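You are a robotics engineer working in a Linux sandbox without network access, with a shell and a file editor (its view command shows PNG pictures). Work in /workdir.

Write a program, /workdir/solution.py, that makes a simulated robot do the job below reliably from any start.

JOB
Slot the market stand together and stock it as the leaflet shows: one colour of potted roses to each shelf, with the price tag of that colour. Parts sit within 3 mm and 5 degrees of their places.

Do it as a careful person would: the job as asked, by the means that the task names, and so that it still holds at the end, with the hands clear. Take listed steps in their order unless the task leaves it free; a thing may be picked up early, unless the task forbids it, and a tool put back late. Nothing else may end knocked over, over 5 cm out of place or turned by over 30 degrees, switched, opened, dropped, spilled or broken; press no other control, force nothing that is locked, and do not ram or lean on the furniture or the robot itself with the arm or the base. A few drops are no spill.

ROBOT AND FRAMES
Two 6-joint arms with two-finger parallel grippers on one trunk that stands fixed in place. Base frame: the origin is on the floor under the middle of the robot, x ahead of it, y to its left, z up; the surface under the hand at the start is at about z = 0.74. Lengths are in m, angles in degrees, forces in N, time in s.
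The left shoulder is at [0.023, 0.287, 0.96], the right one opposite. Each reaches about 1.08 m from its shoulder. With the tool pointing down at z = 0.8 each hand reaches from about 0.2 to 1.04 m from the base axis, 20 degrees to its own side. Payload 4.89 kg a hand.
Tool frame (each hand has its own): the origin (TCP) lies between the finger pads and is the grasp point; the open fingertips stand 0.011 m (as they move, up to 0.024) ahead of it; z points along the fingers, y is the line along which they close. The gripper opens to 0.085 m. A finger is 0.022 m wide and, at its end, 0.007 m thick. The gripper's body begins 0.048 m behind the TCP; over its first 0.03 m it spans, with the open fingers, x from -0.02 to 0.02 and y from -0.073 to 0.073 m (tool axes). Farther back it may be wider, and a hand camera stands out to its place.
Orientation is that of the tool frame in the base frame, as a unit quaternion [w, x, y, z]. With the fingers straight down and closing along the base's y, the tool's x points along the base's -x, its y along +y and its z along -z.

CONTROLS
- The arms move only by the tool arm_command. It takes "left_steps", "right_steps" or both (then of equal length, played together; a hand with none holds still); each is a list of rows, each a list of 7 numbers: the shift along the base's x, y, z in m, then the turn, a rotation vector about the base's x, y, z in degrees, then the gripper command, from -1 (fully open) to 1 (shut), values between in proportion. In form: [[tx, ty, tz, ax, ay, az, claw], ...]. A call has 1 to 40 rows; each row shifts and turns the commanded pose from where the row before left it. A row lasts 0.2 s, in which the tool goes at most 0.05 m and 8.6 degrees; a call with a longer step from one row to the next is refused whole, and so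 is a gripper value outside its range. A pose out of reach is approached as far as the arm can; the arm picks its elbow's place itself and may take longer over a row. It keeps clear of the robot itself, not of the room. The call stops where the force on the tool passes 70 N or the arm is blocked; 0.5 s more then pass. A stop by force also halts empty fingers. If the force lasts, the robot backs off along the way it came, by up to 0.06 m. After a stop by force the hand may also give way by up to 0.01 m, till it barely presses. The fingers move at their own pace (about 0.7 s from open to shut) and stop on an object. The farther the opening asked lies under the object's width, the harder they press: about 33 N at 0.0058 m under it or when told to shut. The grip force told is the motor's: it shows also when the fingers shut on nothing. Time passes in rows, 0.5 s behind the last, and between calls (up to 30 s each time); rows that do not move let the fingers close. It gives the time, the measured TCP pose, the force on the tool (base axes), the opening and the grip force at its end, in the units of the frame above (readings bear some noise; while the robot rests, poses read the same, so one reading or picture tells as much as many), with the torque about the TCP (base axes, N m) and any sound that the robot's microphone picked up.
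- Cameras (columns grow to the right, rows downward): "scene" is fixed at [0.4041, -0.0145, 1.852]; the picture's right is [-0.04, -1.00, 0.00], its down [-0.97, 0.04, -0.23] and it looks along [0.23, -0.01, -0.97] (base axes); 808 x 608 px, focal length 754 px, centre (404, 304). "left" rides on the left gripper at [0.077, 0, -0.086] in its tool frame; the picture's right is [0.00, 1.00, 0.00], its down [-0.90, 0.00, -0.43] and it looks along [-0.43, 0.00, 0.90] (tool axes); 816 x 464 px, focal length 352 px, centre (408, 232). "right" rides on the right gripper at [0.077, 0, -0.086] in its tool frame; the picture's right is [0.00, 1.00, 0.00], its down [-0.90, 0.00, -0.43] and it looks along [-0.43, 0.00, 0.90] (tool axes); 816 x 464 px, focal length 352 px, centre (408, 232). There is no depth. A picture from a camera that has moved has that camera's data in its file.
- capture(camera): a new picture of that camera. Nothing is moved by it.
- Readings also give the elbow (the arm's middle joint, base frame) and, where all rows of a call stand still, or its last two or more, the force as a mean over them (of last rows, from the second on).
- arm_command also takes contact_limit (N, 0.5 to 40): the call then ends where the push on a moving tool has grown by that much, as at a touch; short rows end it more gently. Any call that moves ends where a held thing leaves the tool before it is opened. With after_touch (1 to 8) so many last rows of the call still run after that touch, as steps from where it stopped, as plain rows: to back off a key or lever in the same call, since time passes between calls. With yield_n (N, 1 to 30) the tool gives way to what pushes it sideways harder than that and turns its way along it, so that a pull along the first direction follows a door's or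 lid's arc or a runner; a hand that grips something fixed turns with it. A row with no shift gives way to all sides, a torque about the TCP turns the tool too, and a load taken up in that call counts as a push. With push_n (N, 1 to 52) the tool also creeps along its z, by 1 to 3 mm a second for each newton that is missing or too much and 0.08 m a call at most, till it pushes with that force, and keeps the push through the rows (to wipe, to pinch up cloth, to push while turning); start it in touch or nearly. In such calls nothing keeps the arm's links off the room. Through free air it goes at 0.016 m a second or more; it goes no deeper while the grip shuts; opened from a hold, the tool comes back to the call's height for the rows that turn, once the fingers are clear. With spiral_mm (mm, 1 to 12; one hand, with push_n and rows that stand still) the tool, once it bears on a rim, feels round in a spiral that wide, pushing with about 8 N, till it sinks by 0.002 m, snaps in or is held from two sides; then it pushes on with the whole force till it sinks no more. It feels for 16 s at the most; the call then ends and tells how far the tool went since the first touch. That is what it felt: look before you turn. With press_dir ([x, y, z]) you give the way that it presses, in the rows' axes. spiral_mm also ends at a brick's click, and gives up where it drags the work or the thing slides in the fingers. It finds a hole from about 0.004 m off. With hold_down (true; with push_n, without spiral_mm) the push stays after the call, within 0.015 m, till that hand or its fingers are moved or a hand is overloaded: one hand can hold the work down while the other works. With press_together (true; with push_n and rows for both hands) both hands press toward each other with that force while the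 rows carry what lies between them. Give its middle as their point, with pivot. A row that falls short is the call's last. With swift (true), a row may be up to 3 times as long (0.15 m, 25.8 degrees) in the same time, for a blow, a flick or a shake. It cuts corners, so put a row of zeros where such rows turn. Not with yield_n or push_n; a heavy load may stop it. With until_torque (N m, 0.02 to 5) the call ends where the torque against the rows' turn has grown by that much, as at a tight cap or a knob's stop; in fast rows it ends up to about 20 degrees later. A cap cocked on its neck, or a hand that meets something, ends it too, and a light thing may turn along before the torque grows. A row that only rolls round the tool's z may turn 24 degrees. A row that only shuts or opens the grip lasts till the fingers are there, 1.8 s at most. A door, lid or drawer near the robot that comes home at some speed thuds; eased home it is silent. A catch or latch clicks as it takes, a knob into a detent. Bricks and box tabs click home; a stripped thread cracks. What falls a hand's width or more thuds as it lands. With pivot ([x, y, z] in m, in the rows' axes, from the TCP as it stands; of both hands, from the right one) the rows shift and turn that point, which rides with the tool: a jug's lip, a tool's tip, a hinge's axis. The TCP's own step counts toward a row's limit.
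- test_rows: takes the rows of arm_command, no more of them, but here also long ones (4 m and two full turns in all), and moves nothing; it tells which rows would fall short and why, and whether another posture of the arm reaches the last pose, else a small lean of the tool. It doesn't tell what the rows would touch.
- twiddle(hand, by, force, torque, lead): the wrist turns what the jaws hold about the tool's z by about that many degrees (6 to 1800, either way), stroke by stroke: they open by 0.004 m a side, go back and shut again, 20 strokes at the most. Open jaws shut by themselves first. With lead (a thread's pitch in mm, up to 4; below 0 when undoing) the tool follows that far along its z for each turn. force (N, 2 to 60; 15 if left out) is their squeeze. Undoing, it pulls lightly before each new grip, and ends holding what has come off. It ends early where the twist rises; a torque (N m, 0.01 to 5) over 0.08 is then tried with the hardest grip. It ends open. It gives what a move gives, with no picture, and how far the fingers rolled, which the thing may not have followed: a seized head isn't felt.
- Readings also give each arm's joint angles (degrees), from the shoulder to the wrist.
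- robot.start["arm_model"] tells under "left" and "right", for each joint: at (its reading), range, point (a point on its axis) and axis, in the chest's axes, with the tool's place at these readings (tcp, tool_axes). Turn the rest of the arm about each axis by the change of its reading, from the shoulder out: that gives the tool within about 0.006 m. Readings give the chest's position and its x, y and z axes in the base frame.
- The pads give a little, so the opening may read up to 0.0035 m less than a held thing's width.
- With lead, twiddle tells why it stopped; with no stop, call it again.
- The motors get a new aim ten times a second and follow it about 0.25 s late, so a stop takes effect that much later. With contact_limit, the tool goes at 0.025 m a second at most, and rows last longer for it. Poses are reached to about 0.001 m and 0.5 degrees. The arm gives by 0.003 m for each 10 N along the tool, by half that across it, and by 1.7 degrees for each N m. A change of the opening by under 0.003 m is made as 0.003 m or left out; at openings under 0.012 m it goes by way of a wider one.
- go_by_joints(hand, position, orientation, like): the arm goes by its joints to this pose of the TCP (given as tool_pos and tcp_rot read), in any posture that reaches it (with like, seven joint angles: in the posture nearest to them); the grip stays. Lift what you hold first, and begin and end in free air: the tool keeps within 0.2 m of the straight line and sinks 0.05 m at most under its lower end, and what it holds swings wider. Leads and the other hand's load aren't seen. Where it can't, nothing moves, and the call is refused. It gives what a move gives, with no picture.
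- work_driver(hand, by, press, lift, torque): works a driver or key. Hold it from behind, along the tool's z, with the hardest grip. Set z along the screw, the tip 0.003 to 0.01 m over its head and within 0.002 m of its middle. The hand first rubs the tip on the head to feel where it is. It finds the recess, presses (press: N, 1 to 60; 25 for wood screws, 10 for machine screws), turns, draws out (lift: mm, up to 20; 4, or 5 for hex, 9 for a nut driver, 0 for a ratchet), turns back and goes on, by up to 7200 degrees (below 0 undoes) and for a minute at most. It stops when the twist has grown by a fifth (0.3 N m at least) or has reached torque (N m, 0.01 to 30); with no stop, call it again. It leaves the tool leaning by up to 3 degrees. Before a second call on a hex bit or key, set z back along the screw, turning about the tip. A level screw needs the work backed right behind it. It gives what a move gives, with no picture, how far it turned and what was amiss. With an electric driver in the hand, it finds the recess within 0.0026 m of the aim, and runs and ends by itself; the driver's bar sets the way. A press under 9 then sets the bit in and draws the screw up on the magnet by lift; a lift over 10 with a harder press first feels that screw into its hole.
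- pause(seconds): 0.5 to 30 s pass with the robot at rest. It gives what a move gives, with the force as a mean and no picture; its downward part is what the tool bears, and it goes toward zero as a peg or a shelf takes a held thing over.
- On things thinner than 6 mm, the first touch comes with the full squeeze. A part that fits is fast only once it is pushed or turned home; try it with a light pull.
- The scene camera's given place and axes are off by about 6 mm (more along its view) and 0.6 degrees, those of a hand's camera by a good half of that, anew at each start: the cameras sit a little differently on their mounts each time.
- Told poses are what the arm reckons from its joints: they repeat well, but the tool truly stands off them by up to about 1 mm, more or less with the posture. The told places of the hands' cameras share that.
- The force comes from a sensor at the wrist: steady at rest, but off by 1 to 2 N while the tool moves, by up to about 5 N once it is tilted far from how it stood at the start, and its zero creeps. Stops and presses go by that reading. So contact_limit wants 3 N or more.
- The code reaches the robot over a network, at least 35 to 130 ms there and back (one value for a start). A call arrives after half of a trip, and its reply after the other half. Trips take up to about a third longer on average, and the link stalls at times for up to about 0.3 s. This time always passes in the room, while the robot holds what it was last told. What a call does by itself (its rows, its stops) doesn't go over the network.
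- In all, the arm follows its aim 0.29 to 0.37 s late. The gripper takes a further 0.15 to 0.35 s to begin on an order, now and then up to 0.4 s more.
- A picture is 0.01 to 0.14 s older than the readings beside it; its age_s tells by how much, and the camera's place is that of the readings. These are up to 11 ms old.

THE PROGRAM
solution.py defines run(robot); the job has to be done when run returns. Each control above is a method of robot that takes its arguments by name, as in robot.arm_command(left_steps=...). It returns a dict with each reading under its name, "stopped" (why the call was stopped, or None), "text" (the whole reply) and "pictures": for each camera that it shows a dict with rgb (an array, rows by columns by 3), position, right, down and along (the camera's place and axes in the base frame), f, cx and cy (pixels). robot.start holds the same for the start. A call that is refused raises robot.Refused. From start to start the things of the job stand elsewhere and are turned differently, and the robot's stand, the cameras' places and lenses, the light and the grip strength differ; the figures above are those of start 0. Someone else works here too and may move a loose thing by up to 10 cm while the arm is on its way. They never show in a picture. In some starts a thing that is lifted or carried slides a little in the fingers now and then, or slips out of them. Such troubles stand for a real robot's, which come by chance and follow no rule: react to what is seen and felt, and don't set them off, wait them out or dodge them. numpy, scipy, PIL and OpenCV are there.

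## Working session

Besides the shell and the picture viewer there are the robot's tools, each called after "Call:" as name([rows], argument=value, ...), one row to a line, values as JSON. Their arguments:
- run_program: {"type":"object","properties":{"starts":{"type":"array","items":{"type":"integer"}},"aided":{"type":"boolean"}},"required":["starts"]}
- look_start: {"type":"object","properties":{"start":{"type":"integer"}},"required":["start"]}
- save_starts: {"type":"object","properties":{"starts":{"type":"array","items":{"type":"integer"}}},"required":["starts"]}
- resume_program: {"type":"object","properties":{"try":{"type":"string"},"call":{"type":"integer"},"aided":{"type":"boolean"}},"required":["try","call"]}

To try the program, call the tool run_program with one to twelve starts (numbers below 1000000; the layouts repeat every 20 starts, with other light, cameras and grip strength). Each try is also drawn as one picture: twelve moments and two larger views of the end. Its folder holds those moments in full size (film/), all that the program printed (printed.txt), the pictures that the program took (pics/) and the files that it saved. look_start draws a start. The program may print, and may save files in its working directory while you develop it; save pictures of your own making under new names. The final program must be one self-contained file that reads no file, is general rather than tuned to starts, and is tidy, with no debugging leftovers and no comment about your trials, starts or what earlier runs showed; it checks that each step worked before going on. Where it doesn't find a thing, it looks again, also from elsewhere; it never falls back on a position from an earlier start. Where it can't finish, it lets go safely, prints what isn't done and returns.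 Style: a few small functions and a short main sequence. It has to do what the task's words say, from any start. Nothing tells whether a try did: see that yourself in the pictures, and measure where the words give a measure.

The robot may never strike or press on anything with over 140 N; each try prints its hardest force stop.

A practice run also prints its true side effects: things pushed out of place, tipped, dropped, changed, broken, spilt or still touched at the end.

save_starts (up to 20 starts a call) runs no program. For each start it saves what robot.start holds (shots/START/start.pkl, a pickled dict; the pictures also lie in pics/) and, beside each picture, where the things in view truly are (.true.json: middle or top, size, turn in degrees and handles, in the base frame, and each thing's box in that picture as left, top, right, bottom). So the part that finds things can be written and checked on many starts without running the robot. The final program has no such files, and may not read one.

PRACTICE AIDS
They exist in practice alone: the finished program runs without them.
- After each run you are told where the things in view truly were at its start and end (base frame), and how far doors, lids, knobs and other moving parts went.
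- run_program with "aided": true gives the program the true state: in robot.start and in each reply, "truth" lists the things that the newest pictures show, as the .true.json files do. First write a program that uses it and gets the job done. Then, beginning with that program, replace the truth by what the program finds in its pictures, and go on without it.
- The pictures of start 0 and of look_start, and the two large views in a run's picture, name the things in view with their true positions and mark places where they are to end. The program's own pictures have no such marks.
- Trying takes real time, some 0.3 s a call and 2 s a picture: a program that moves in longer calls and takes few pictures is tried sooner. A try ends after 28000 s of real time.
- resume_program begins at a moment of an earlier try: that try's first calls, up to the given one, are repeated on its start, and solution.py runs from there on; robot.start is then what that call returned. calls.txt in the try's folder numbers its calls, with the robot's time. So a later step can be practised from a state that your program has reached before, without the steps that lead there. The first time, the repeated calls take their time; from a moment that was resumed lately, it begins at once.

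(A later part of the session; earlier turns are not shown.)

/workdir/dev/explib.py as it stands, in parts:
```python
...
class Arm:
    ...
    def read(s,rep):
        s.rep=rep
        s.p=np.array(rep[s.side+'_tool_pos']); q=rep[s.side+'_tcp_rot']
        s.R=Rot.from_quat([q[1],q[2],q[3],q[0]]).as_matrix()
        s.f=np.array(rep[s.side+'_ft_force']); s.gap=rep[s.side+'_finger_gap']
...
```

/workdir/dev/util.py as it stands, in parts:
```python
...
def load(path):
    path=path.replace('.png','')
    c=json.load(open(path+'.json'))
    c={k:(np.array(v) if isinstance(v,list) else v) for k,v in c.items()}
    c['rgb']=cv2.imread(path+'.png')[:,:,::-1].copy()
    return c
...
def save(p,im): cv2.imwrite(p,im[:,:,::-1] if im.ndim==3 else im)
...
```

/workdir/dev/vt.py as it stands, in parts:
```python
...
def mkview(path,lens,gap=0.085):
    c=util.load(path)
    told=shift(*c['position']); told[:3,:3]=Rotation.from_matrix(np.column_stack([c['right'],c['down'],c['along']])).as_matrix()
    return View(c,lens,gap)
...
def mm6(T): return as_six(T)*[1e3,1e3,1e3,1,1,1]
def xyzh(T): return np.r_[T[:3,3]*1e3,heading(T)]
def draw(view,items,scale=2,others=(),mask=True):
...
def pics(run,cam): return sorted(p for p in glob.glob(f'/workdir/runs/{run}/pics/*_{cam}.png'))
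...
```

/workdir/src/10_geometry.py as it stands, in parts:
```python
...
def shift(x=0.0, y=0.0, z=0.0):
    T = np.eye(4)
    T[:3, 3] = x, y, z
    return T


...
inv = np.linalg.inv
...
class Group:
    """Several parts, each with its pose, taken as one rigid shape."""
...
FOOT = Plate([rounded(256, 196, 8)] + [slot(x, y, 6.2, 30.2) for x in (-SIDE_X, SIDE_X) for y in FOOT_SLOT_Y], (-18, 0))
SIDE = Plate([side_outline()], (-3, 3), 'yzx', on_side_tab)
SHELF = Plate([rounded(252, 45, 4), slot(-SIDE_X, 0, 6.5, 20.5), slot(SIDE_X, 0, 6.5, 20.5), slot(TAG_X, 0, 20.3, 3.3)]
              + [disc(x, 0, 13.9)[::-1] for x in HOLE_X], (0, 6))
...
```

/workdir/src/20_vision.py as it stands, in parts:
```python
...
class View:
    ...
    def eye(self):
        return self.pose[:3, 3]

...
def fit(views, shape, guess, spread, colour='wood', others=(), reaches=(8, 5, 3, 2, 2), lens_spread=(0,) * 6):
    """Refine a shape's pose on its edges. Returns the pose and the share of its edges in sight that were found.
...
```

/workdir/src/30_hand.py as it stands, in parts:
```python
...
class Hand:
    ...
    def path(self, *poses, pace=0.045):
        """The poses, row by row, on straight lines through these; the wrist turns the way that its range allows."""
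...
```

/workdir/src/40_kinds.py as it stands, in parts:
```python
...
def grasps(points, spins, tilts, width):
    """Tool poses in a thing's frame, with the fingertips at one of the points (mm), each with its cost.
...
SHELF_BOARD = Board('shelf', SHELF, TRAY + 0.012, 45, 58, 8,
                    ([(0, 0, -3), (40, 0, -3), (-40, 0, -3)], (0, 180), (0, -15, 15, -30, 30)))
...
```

View /workdir/start0/pics/000_scene.png

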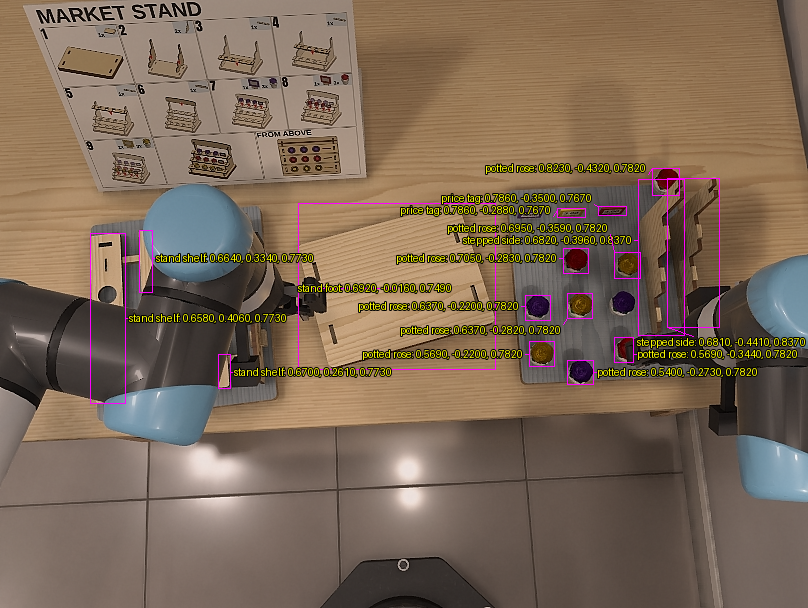

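```bash
cd /workdir && cat dev/vt.py dev/util.py && tail -n 120 runs/010_start0/log.txt | cut -c1-220
```

```text
import sys,glob,json,os,pickle,time
sys.path.insert(0,'/workdir/dev')
import util
for f in sorted(glob.glob('/workdir/src/*.py')): exec(compile(open(f).read(),f,'exec'))
np.set_printoptions(precision=2,suppress=True,linewidth=170)
def mkview(path,lens,gap=0.085):
    c=util.load(path)
    told=shift(*c['position']); told[:3,:3]=Rotation.from_matrix(np.column_stack([c['right'],c['down'],c['along']])).as_matrix()
    return View(c,lens,gap)
def truth(s):
    th={}
    for c in ['scene','left','right']:
        for t in json.load(open(f'/workdir/shots/{s%20}/pics/000_{c}.true.json'))['things']: th[(t['name'],tuple(t['centre']))]=t
    return list(th.values())
def mm6(T): return as_six(T)*[1e3,1e3,1e3,1,1,1]
def xyzh(T): return np.r_[T[:3,3]*1e3,heading(T)]
def draw(view,items,scale=2,others=(),mask=True):
    im=view.rgb.clip(0,255).astype(np.uint8).copy()
    if mask: im[view.free==0]=im[view.free==0]//2+np.array([0,50,0],np.uint8)
    im=cv2.resize(im,None,fx=scale,fy=scale,interpolation=cv2.INTER_CUBIC)
    for part,T in items:
        pts,pix,ac,sg=visible_edges(view,part,T,'wood',[o for o in list(items)+list(others) if o[1] is not T and hasattr(o[0],'hides')])
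        for p,s in zip(pix,sg):
            q=((p+0.5)*scale-0.5).round().astype(int)
            if np.abs(q).max()<1e5: cv2.circle(im,tuple(map(int,q)),1,{1:(0,255,0),-1:(255,0,255),0:(0,255,255)}[int(s)],-1)
    return im
def pics(run,cam): return sorted(p for p in glob.glob(f'/workdir/runs/{run}/pics/*_{cam}.png'))
def orth(v,T,xr,yr,res,ax=(0,1),w=0):
    xs=np.arange(xr[0],xr[1],res); ys=np.arange(yr[1],yr[0],-res)
    P=np.full((len(ys),len(xs),3),float(w)); P[...,ax[0]]=xs[None]; P[...,ax[1]]=ys[:,None]
    uv=v.project(apply(T,P)).astype(np.float32)
    return cv2.remap(v.rgb,uv,None,cv2.INTER_CUBIC).clip(0,255).astype(np.uint8)
def blobs(im,xr,yr,res,thr,lo=20,hi=1000):
    g=im.astype(float).mean(2); m=(g<thr).astype(np.uint8)
    n,lab,st,cen=cv2.connectedComponentsWithStats(m)
    return [np.round([(xr[0]+cen[i,0]*res)*1e3,(yr[1]-cen[i,1]*res)*1e3,st[i,2]*res*1e3,st[i,3]*res*1e3],1) for i in range(1,n) if lo*1e-6<st[i,4]*res*res<hi*1e-6]
LS=(3.5,3.5,7,.4,.4,.4)
def edge_offsets(acc,views,part,T,others=(),reach=2):
    """per outline segment: how far (mm) the seen edge lies outside the model's"""
    for v in views:
        pts,pix,ac,st=match_edges(v,part,T,'wood',others,reach)
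        if not len(pts): continue
        uv=(pts@part.basis.T)
        e=part.ends-part.starts; d=uv[:,None,:2]-part.starts
        s=np.clip((d*e).sum(2)/(e*e).sum(1),0,1); seg=np.linalg.norm(d-s[...,None]*e,axis=2).argmin(1)
        n=np.c_[unit(e)[:,1],-unit(e)[:,0],np.zeros(len(e))][seg]@part.basis
        p0=v.project(apply(T,pts)); g=((v.project(apply(T,pts+MM*n))-p0)*ac).sum(1); r=((pix-p0)*ac).sum(1)
        onface=np.abs(uv[:,2,None]-part.depths).min(1)<1e-6
        for k,a,b,c,o in zip(seg,r,g,st,onface):
            if c>0.05 and abs(b)>0.5 and o: acc.setdefault(k,[]).append(a/b)
def report(acc,part,minlen=2.5):
    for k in sorted(acc):
        a,b=part.starts[k]*1e3,part.ends[k]*1e3
        if np.linalg.norm(a-b)>minlen and len(acc[k])>3: print(f'({a[0]:.1f},{a[1]:.1f})-({b[0]:.1f},{b[1]:.1f}) {np.median(acc[k]):+.2f} n{len(acc[k])}',end=' | ')
    print()
import json, pickle, numpy as np, cv2
def load(path):
    path=path.replace('.png','')
    c=json.load(open(path+'.json'))
    c={k:(np.array(v) if isinstance(v,list) else v) for k,v in c.items()}
    c['rgb']=cv2.imread(path+'.png')[:,:,::-1].copy()
    return c
def ray(c,u,v):
    return c['along']+c['right']*(u-c['cx'])/c['f']+c['down']*(v-c['cy'])/c['f']
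def onz(c,u,v,z):
    d=ray(c,u,v); return c['position']+d*(z-c['position'][2])/d[2]
def proj(c,P):
    d=np.asarray(P,float)-c['position']; w=d@c['along']
    return np.stack([c['cx']+c['f']*(d@c['right'])/w, c['cy']+c['f']*(d@c['down'])/w],-1)
def ortho(c,o,ex,ey,xr,yr,res):
    xs=np.arange(xr[0],xr[1],res); ys=np.arange(yr[1],yr[0],-res)
    P=np.asarray(o)+xs[None,:,None]*np.asarray(ex)+ys[:,None,None]*np.asarray(ey)
    uv=proj(c,P).astype(np.float32)-0.5
    return cv2.remap(c['rgb'],uv[...,0],uv[...,1],cv2.INTER_CUBIC)
def save(p,im): cv2.imwrite(p,im[:,:,::-1] if im.ndim==3 else im)
def grid(im,xr,yr,res,step=0.01):
    im=np.ascontiguousarray(im).copy(); ov=im.copy()
    for x in np.arange(np.ceil(xr[0]/step)*step,xr[1],step):
        u=int(round((x-xr[0])/res)); cv2.line(ov,(u,0),(u,im.shape[0]),(0,255,255),1); cv2.putText(im,f'{x*1000:.0f}',(u+1,10),0,0.33,(255,0,0),1)
    for y in np.arange(np.ceil(yr[0]/step)*step,yr[1],step):
        v=int(round((yr[1]-y)/res)); cv2.line(ov,(0,v),(im.shape[1],v),(0,255,255),1); cv2.putText(im,f'{y*1000:.0f}',(0,v-1),0,0.33,(255,0,0),1)
    return cv2.addWeighted(im,0.75,ov,0.25,0)
def E(deg):
    a=np.radians(deg); return np.array([np.cos(a),np.sin(a),0.])
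[30 41]   capture right
[32 45]   capture right
[34 47]   capture right
[34 47]   fit FOOT 5 q=0.86 d [2.41 1.75 0.36 0.   0.   0.07] at [691.7 -15.6 759.  -76.7] [ 0.28  1.61 -2.47 -0.2  -0.28 -0.14]
[34 47]   fit FOOT 6 q=0.89 d [ 0.02 -0.02  0.05  0.    0.   -0.03] at [691.7 -15.6 759.1 -76.7] [ 0.74  1.57 -2.49 -0.21 -0.37 -0.14]
[34 47]   fit SIDE 16 q=0.80 d [ 0.07 -0.89  0.48  0.    0.    1.14] at [ 681.1 -440.   758.5  -90.2] 
[34 47]   fit SIDE 16 q=0.71 d [ 0.   -0.71  0.56  0.    0.    1.16] at [ 681.3 -395.   758.6  -90.2] 
[34 47]   fit SHELF 16 q=0.69 d [-1.12  0.04  0.49  0.    0.   -0.85] at [662.9 333.9 770.5   4.4] 
[34 47]   fit SHELF 16 q=0.69 d [-0.75  0.72 -0.42  0.    0.   -0.81] at [657.2 406.6 769.6   4.5] 
[34 47]   fit SHELF 16 q=0.63 d [-1.22 -0.35  0.93  0.    0.   -0.68] at [668.8 261.5 770.9   4.6] 
[34 47] stock False 16 8s {'side': [[681, -440, 758, -90], [681, -395, 759, -90]], 'shelf': [[663, 334, 770, 4], [657, 407, 770, 4], [669, 262, 771, 5]], 'sign': []}
[36 58]   capture right
[38 60]   capture right
[40 62]   capture right
[42 64]   capture right
[42 64]   fit SIDE 20 q=0.81 d [-0.11 -1.07  1.01  0.    0.    1.2 ] at [ 680.9 -439.9  759.   -90.2] 
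[42 64]   fit SIDE 20 q=0.75 d [-0.11 -0.91  1.07  0.    0.    1.19] at [ 681.1 -394.9  759.1  -90.2] 
[42 64]   fit SHELF 20 q=0.69 d [-1.12  0.04  0.49  0.    0.   -0.85] at [662.9 333.9 770.5   4.4] 
[42 64]   fit SHELF 20 q=0.64 d [-1.25 -0.34  0.9   0.    0.   -0.67] at [668.8 261.5 770.9   4.6] 
[42 64]   fit SHELF 20 q=0.69 d [-0.75  0.72 -0.42  0.    0.   -0.81] at [657.2 406.6 769.6   4.5] 
[42 64] stock False 20 11s {'side': [[681, -440, 759, -90], [681, -395, 759, -90]], 'shelf': [[663, 334, 770, 4], [657, 407, 770, 4], [669, 262, 771, 5]], 'sign': []}
[44 77]   capture right
[46 79]   capture right
[48 82]   capture right
[48 82]   fit SIDE 23 q=0.79 d [-0.27 -1.2   1.03  0.    0.   -1.26] at [ 680.8 -439.8  759.   -90.1] 
[48 82]   fit SIDE 23 q=0.74 d [-0.15 -1.02  0.96  0.    0.    1.23] at [ 681.  -394.8  759.   -90.1] 
[48 82]   fit SHELF 23 q=0.70 d [-1.22  0.18  1.07  0.    0.   -0.73] at [662.8 334.1 771.1   4.5] 
[48 82]   fit SHELF 23 q=0.66 d [-1.25 -0.3   0.93  0.    0.   -0.66] at [668.8 261.6 770.9   4.6] 
[48 82]   fit SHELF 23 q=0.69 d [-0.92  0.5   1.17  0.    0.   -0.77] at [657.  406.4 771.2   4.5] 
[48 82]   fit SIGN 23 q=0.51 d [-8.19 -0.13  0.74  0.    0.   -0.2 ] at [ 672.1  193.8  758.7 -175.3] 
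[48 82] stock False 23 12s {'side': [[681, -440, 759, -90], [681, -395, 759, -90]], 'shelf': [[663, 334, 771, 5], [657, 406, 771, 4], [669, 262, 771, 5]], 'sign': []}
[51 99]   capture left
[53 101]   capture left
[55 103]   capture left
[57 106]   capture left
[57 106]   fit SIDE 27 q=0.79 d [-0.27 -1.2   1.03  0.    0.   -1.26] at [ 680.8 -439.8  759.   -90.1] 
[57 106]   fit SIDE 27 q=0.74 d [-0.15 -1.02  0.96  0.    0.    1.23] at [ 681.  -394.8  759.   -90.1] 
[57 106]   fit SHELF 27 q=0.69 d [-1.12  0.2   0.61  0.    0.   -0.8 ] at [662.9 334.1 770.6   4.5] 
[57 106]   fit SHELF 27 q=0.67 d [-0.65  0.85 -0.51  0.    0.   -0.76] at [657.3 406.8 769.5   4.5] 
[57 106]   fit SHELF 27 q=0.67 d [-1.27 -0.25  0.76  0.    0.   -0.7 ] at [668.8 261.6 770.8   4.6] 
[57 106]   fit SIGN 27 q=0.67 d [-10.22  -0.19   0.64   0.     0.    -0.39] at [ 674.2  194.1  758.6 -175.5] 
[57 106] stock True 27 13s {'side': [[681, -440, 759, -90], [681, -395, 759, -90]], 'shelf': [[663, 334, 771, 4], [669, 262, 771, 5], [657, 407, 769, 5]], 'sign': [[674, 194, 759, -175]]}
[57 106] ===== side [-110.    0.    0.]
[57 106]   plan right at [ 681. -440.  759.  -90.] grasp [ -0.  29. 104.   0.  -0.  90.] tool [ 710. -440.  863.   -0.   -0.   -0.]
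[58 121]     r 1  [ 419.7 -349.5 1099.4] F [ 0.3 -0.8  0.3] gap 20.0 
[61 126]   capture right
[61 126]   fit SIDE 1 q=0.61 d [ 0.01 -0.34 -0.28  0.    0.   -0.09] at [ 680.4 -439.8  758.7  -90.2] 
[62 127]     r 1  [ 709.3 -439.2  898. ] F [ 0.7 -0.6 -0.9] gap 20.0 
[63 130]     r 8 {'contact_limit': 6} [ 709.4 -439.2  862.6] F [-0.2  0.   0.2] gap 20.0 
[64 131]     r 1  [ 709.4 -439.4  862.7] F [ 0.3 -0.3  0.1] gap 5.9 
[66 136]   capture right
[66 136]   fit held SIDE 1 q=0.79 d [-0.96  0.48  0.78  0.19  1.52 -0.09] at [ 696.1   99.2  934.4 -166.6] 
[66 136]   fit stand 1 q=0.91 d [-0.04  0.25 -0.13 -0.   -0.02  0.03] at [692.  -15.5 759.  -76.7] 
[68 137]   capture right
[68 137]   fit held SIDE 1 q=0.89 d [-2.37  0.06  1.36  0.1   1.93  0.06] at [ 696.3   98.5  879.4 -166.8] 
[68 137]   fit stand 1 q=0.84 d [-0.08 -0.2   0.07 -0.01 -0.02  0.01] at [691.7 -15.5 759.  -76.7] 
[69 138]   insert err [ 0.18 -0.24 14.79  0.02  0.18 -0.06]
[70 140]     r 10 {'contact_limit': 4} [691.7  96.8 878.1] F [ 0.5 -0.1  0.5] gap 5.9 stopped in row 4 (right hand): the force on the tool changed by as much as was asked; the commanded pose now lies on the row's line, a
[71 144]     r 1 {'push_n': 8, 'spiral_mm': 3, 'press_dir': [0, 0, -1]} [692.5  97.9 862.4] F [ 0.9 -0.6  1. ] gap 5.9 stopped in row 1 (right hand): it sank and bears again, or is held from two sides; the commanded pose
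[71 144]   inserted True [ 0.88  0.86 -2.41 -0.42  0.01  0.04]
[72 145]     r 1  [692.5  97.9 862.3] F [ 0.9 -0.3 -0.3] gap 20.0 
[75 147]   capture right
[75 147]   fit stand 1 q=0.89 d [-0.22 -1.01  0.03  0.04  0.06  0.2 ] at [690.7 -15.5 759.1 -76.5] 
[75 147]   fit SIDE 1 q=0.90 d [-0.03 -0.08 -0.08  0.    0.   -0.06] at [665.   91.5 759.  -76.6] 
[75 147] ===== side [110.   0.   0.]
[75 147]   plan right at [ 681. -395.  759.  -90.] grasp [ -0.  29. 104.   0.  -0.  90.] tool [ 710. -395.  863.   -0.   -0.   -0.]
[77 150]   capture right
[77 150]   fit SIDE 1 q=0.65 d [ 0.14 -0.18 -0.08  0.    0.   -0.  ] at [ 680.8 -395.   758.9  -90.1] 
[78 152]     r 1  [ 710.5 -395.   899. ] F [ 0.4 -0.4  0.2] gap 20.0 
[79 154]     r 9 {'contact_limit': 6} [ 710.2 -395.   863.1] F [ 0.1  0.1 -0.4] gap 20.0 
[80 155]     r 1  [ 710.1 -395.   863.1] F [ 0.2  0.  -0.5] gap 5.9 
[82 158]   capture right
[82 158]   fit held SIDE 1 q=0.81 d [-0.46  0.44  0.84  0.15  1.09 -0.11] at [ 745.4 -114.7  935.  -166.6] 
[82 158]   fit stand 1 q=0.89 d [ 0.44 -0.26 -0.09 -0.   -0.01 -0.01] at [690.6 -16.  759.  -76.5] 
[84 160]   capture right
[84 160]   fit held SIDE 1 q=0.83 d [ 0.95  0.06 -0.36  0.09 -1.4   0.05] at [ 743.8 -116.8  882.5 -166.8] 
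[84 160]   fit stand 1 q=0.91 d [-0.25  0.21  0.1  -0.02 -0.05  0.06] at [690.7 -15.7 759.1 -76.5] 
[85 161]   insert err [-0.61 -0.41 15.17 -0.21  0.33 -0.16]
[86 163]     r 10 {'contact_limit': 4} [ 745.  -116.2  863.7] F [ 1.5 -1.1  2.9] gap 5.9 
[86 163]   inserted True [-0.51 -0.11 -0.13 -0.17 -0.01 -0.28]
[87 165]     r 1  [ 744.9 -116.2  862.9] F [ 0.9  0.  -0.1] gap 20.0 
[90 167]   capture right
[90 167]   fit stand 1 q=0.86 d [ 0.17 -0.31  0.01  0.01 -0.04 -0.03] at [690.4 -15.9 759.1 -76.5] 
[90 167]   fit SIDE 1 q=0.80 d [ 0.04 -0.09 -0.07  0.    0.    0.07] at [ 716.1 -123.   759.2  -76.4] 
[90 167] ===== shelf [  0. -62.  26.]
[90 167]   plan left at [663. 334. 771.   4.] grasp [-0.  0. 19.  0. -0.  0.] tool [663. 334. 789.   0.  -0.   4.]
[91 169]     l 1  [ 420.2  350.1 1099.8] F [-0.1  0.4  0.1] gap 58.5 
[94 174]   capture left
[94 174]   fit SHELF 1 q=0.81 d [ 0.19 -0.12 -1.31  0.    0.    0.09] at [663.1 334.  769.3   4.6] 
[95 175]     l 1  [663.3 333.7 822.7] F [0.2 0.6 0.2] gap 58.5 
[96 178]     l 8 {'contact_limit': 6} [663.6 333.8 788.2] F [0.1 0.8 0.1] gap 58.5 
[97 179]     l 1  [663.6 333.8 788.3] F [0.3 1.  0.1] gap 44.8 
[99 184]   capture left
[99 184]   fit held SHELF 1 q=0.90 d [-0.66  0.08 -0.35  0.06 -0.18  0.19] at [629.7 -31.6 871.2 103.3] 
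[99 184]   fit stand 1 q=0.88 d [-1.25 -0.75 -1.02 -0.05  0.04  0.02] at [689.4 -14.9 758.1 -76.5] 
[101 185]   capture left
[101 185]   fit held SHELF 1 q=0.85 d [ 0.   -0.01 -0.   -0.02 -0.01  0.  ] at [628.5 -29.3 815.1 103.6] 
[101 185]   fit stand 1 q=0.86 d [ 0.61  0.15 -0.81 -0.03  0.02 -0.12] at [689.7 -15.4 757.3 -76.6] 
[102 186]   insert err [ 0.38 -0.11 11.21 -0.09  0.02 -0.11]
[103 188]     l 8 {'contact_limit': 4} [629.8 -30.1 806.1] F [0.  0.5 1.4] gap 44.8 stopped in row 7 (left hand): the force on the tool changed by as much as was asked; the commanded pose now lies on the row's line, as f
[104 205]     l 1 {'push_n': 8, 'spiral_mm': 3, 'press_dir': [0, 0, -1]} [628.2 -31.4 798.6] F [0.1 1.6 4.9] gap 45.1  the left tool went since the first touch: [-0.0015, -0.0009, -0.0077]
[104 205]   inserted False [-1.12 -1.81 -3.39  1.22  0.01  2.09]
[104 205] TROUBLE in set_in the shelf does not go in
[104 205] Traceback (most recent call last):
  File "solution.py", line 1057, in run
    try: _run(_Robot(robot))
         ~~~~^^^^^^^^^^^^^^^
  File "solution.py", line 989, in run
    set_in(room, kind, place)
    ~~~~~~^^^^^^^^^^^^^^^^^^^
  File "solution.py", line 1032, in g
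    try: r=f(*a,**k)
           ~^^^^^^^^
  File "solution.py", line 978, in set_in
    put(room, kind, hand, pick(room, kind, hand, *choice), place)
    ~~~^^^^^^^^^^^^^^^^^^^^^^^^^^^^^^^^^^^^^^^^^^^^^^^^^^^^^^^^^^
  File "solution.py", line 965, in put
    raise Trouble(f'the {kind.name} does not go in')
<run_path>.Trouble: the shelf does not go in
```

```bash
cd /workdir && cut -c1-200 runs/011_start0/log.txt | head -50; ls runs/011_start0 runs/011_start0/pics; cat runs/011_start0/calls.txt | tail -5 | cut -c1-300
```

```text
[0 0] ===== shelf [  0. -62.  26.]
[0 0]   plan left at [663. 334. 771.   4.] grasp [-0.  0. 19.  0. -0.  0.] tool [663. 334. 789.   0.  -0.   4.]
[1 169]     l 1  [ 420.1  350.  1100.1] F [0.1 0.4 0. ] M [-0.04  0.02 -0.01] gap 58.5 
[4 174]   capture left #1 gap 58.5
[4 174]   fit SHELF 1 q=0.83 d [ 0.2  -0.34 -1.21  0.    0.    0.05] at [663.1 333.8 769.4   4.5] 
[5 176]     l 1  [663.1 333.9 823.4] F [0.1 0.7 0.6] M [-0.1   0.04 -0.01] gap 58.5 
[6 178]     l 9 {'contact_limit': 6} [663.6 333.9 788.2] F [-0.3  0.4  0.1] M [-0.05 -0.04  0.03] gap 58.5 
[7 180]     l 1  [663.6 333.9 788.4] F [-0.1  0.9  0. ] M [-0.11 -0.05  0.03] gap 44.8 
[9 184]   capture left #2 gap 44.8
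[9 184]   fit held SHELF 1 q=0.90 d [-0.74  0.09 -0.23  0.07 -0.03  0.22] at [630.2 -31.8 871.2 103.3] 
[9 184]   fit held SHELF 1 q=0.90 d [-0.75  0.08 -0.2   0.03 -0.03  0.22] at [630.1 -31.8 871.2 103.4] 
[9 184]   fit stand 1 q=0.89 d [-1.55 -1.02 -1.06 -0.07  0.07  0.07] at [689.1 -14.7 758.  -76.4] 
[11 186]   capture left #3 gap 44.8
[11 186]   fit held SHELF 1 q=0.88 d [-0.   -0.   -0.04  0.01 -0.01  0.  ] at [628.  -28.9 815.3 104.1] 
[11 186]   fit held SHELF 1 q=0.88 d [-0.01 -0.01 -0.03  0.   -0.    0.  ] at [628.  -28.9 815.3 104.1] 
[11 186]   fit stand 1 q=0.91 d [ 0.76  0.56 -0.74 -0.05  0.01 -0.25] at [689.8 -15.3 757.3 -76.7] 
[12 187]   insert err [ 0.17  0.14 10.73  0.14 -0.06 -0.07]
[13 188]      step [ 0.17  0.14 10.73  0.14 -0.06 -0.07] F [ 0.2 -0.2 -0.2] M [ 0.04  0.02 -0.01]
[14 189]      step [ 0.07  0.14  9.43  0.14 -0.06 -0.07] F [ 0.3 -0.1  0. ] M [ 0.03  0.04 -0.01]
[15 190]      step [ 0.27  0.04  8.23  0.14 -0.06 -0.07] F [-0.3 -0.3  0.3] M [ 0.06 -0.04  0.  ]
[16 191]      step [ 0.07  0.04  7.83 -0.   -0.24 -0.07] F [-0.2 -0.9  1.5] M [ 0.03 -0.07  0.  ]
[17 192]      step [ 0.17 -0.36  7.43 -0.09 -0.17 -0.07] F [-0.2 -0.7  3.2] M [-0.07 -0.07 -0.03]
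[18 193]      step [ 0.37 -0.26  5.83 -0.09 -0.17 -0.07] F [-0.5 -0.7  1.7] M [-0.05 -0.13 -0.01]
[19 194]      step [ 0.47 -0.76  4.73 -0.16 -0.26 -0.07] F [-0.4 -0.6  1.6] M [-0.1  -0.1  -0.02]
[20 195]      step [ 0.47 -0.46  4.23 -0.04  0.08 -0.16] F [-0.8 -0.9  4. ] M [-0.08 -0.12 -0.03]
[21 196]      step [ 0.47 -0.76  4.23  0.05  0.01 -0.07] F [-0.8 -0.8  5.6] M [-0.09 -0.12 -0.01]
[22 198]      step [ 0.57 -0.96  4.13  0.05  0.01 -0.07] F [-1.7 -0.3  7.8] M [-0.03 -0.13  0.01]
[23 199]      step [ 0.67 -0.96  3.83  0.03  0.17 -0.16] F [-1.4 -0.6  9.5] M [-0.03 -0.04 -0.04]
[24 200]      step [ 0.57 -0.66  3.63  0.03  0.17 -0.16] F [-1.  -0.6  8.5] M [-0.03 -0.01 -0.04]
[25 201]      step [ 0.57 -0.86  3.13  0.05  0.01 -0.07] F [0.5 0.1 9.6] M [-0.03 -0.05 -0.04]
[26 202]      step [ 0.57 -0.46  2.23  0.05  0.01 -0.16] F [-1.5 -0.1 11.6] M [-0.07 -0.09 -0.01]
[27 202]   capture left #4 gap 44.8
[27 202] TROUBLE in set_in the shelf does not go in
[27 202] Traceback (most recent call last):
  File "solution.py", line 1077, in run
    try: (_resumed if _RESUME else _run)(_Robot(robot))
         ~~~~~~~~~~~~~~~~~~~~~~~~~~~~~~~^^^^^^^^^^^^^^^
  File "solution.py", line 1073, in _resumed
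    for kind,place in frame[n:]: set_in(room,kind,place)
                                 ~~~~~~^^^^^^^^^^^^^^^^^
  File "solution.py", line 1036, in g
    try: r=f(*a,**k)
           ~^^^^^^^^
  File "solution.py", line 981, in set_in
    put(room, kind, hand, pick(room, kind, hand, *choice), place)
    ~~~^^^^^^^^^^^^^^^^^^^^^^^^^^^^^^^^^^^^^^^^^^^^^^^^^^^^^^^^^^
  File "solution.py", line 968, in put
    raise Trouble(f'the {kind.name} does not go in')
<run_path>.Trouble: the shelf does not go in

runs/011_start0:
calls.txt
film
film.png
log.txt
pics
printed.txt
solution.py
state_0.pkl

runs/011_start0/pics:
110_right.json
110_right.png
115_left.json
115_left.png
121_left.json
121_left.png
123_left.json
123_left.png
141_left.json
141_left.png
113 198.8 s arm_command
114 199.9 s arm_command
115 200.9 s arm_command
116 202.2 s arm_command
117 202.3 s capture
```

```bash
cd /workdir && cat > dev/t9.py <<'E'
exec(open('/workdir/dev/vt.py').read())
st=pickle.load(open('/workdir/runs/010_start0/state_90.pkl','rb'))
lens=st['hands'][0][0]
stand=st['stand']
frame=Group([(FOOT,np.eye(4)),(SIDE,shift(-.11)),(SIDE,shift(.11))])
grasp=SHELF_BOARD.grasps[0][1]
ims=[]
for p in pics('011_start0','left')[1:]:
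    v=mkview(p,lens.copy(),0.0448)
    held=inv(grasp)
    sh=Group([(SHELF,held)])
    T,q=fit([v],sh,v.tool,(4,1,4,2,4,1),reaches=(8,5,3,2,2))
    S,q2=fit([v],frame,stand,(3,3,3,.5,.5,1),others=[(sh,T)])
    print(os.path.basename(p),'tool',xyzh(v.tool),'held d',mm6(inv(v.tool)@T),q,'stand',xyzh(S),q2,'shelf in stand',mm6(inv(S)@T@held))
    ims.append(draw(v,[(sh,T),(frame,S)],scale=2))
util.save('dev/v.png',ims[-1])
E
python3 dev/t9.py
```

```text
121_left.png tool [629.89 -31.08 870.99 103.57] held d [-0.22  0.12  0.2   0.15 -0.03  0.22] 0.9027027027027027 stand [689.6  -15.23 757.53 -76.6 ] 0.8955223880597015 shelf in stand [  1.65 -62.05  94.48  -0.17   0.14  -0.05]
123_left.png tool [628.04 -28.86 815.24 104.07] held d [-0.23  0.08  0.2   0.04 -0.03  0.22] 0.8804347826086957 stand [689.88 -15.65 757.19 -76.66] 0.9142857142857143 shelf in stand [ -1.29 -63.17  39.19   0.12   0.19   0.52]
141_left.png tool [629.25 -29.7  803.62 103.46] held d [ 0.42 -0.03 -1.48 -0.29 -2.11  0.13] 0.8505747126436781 stand [690.17 -15.87 757.07 -76.63] 0.7857142857142857 shelf in stand [ -0.43 -62.45  29.44   0.26  -1.91  -0.04]
```

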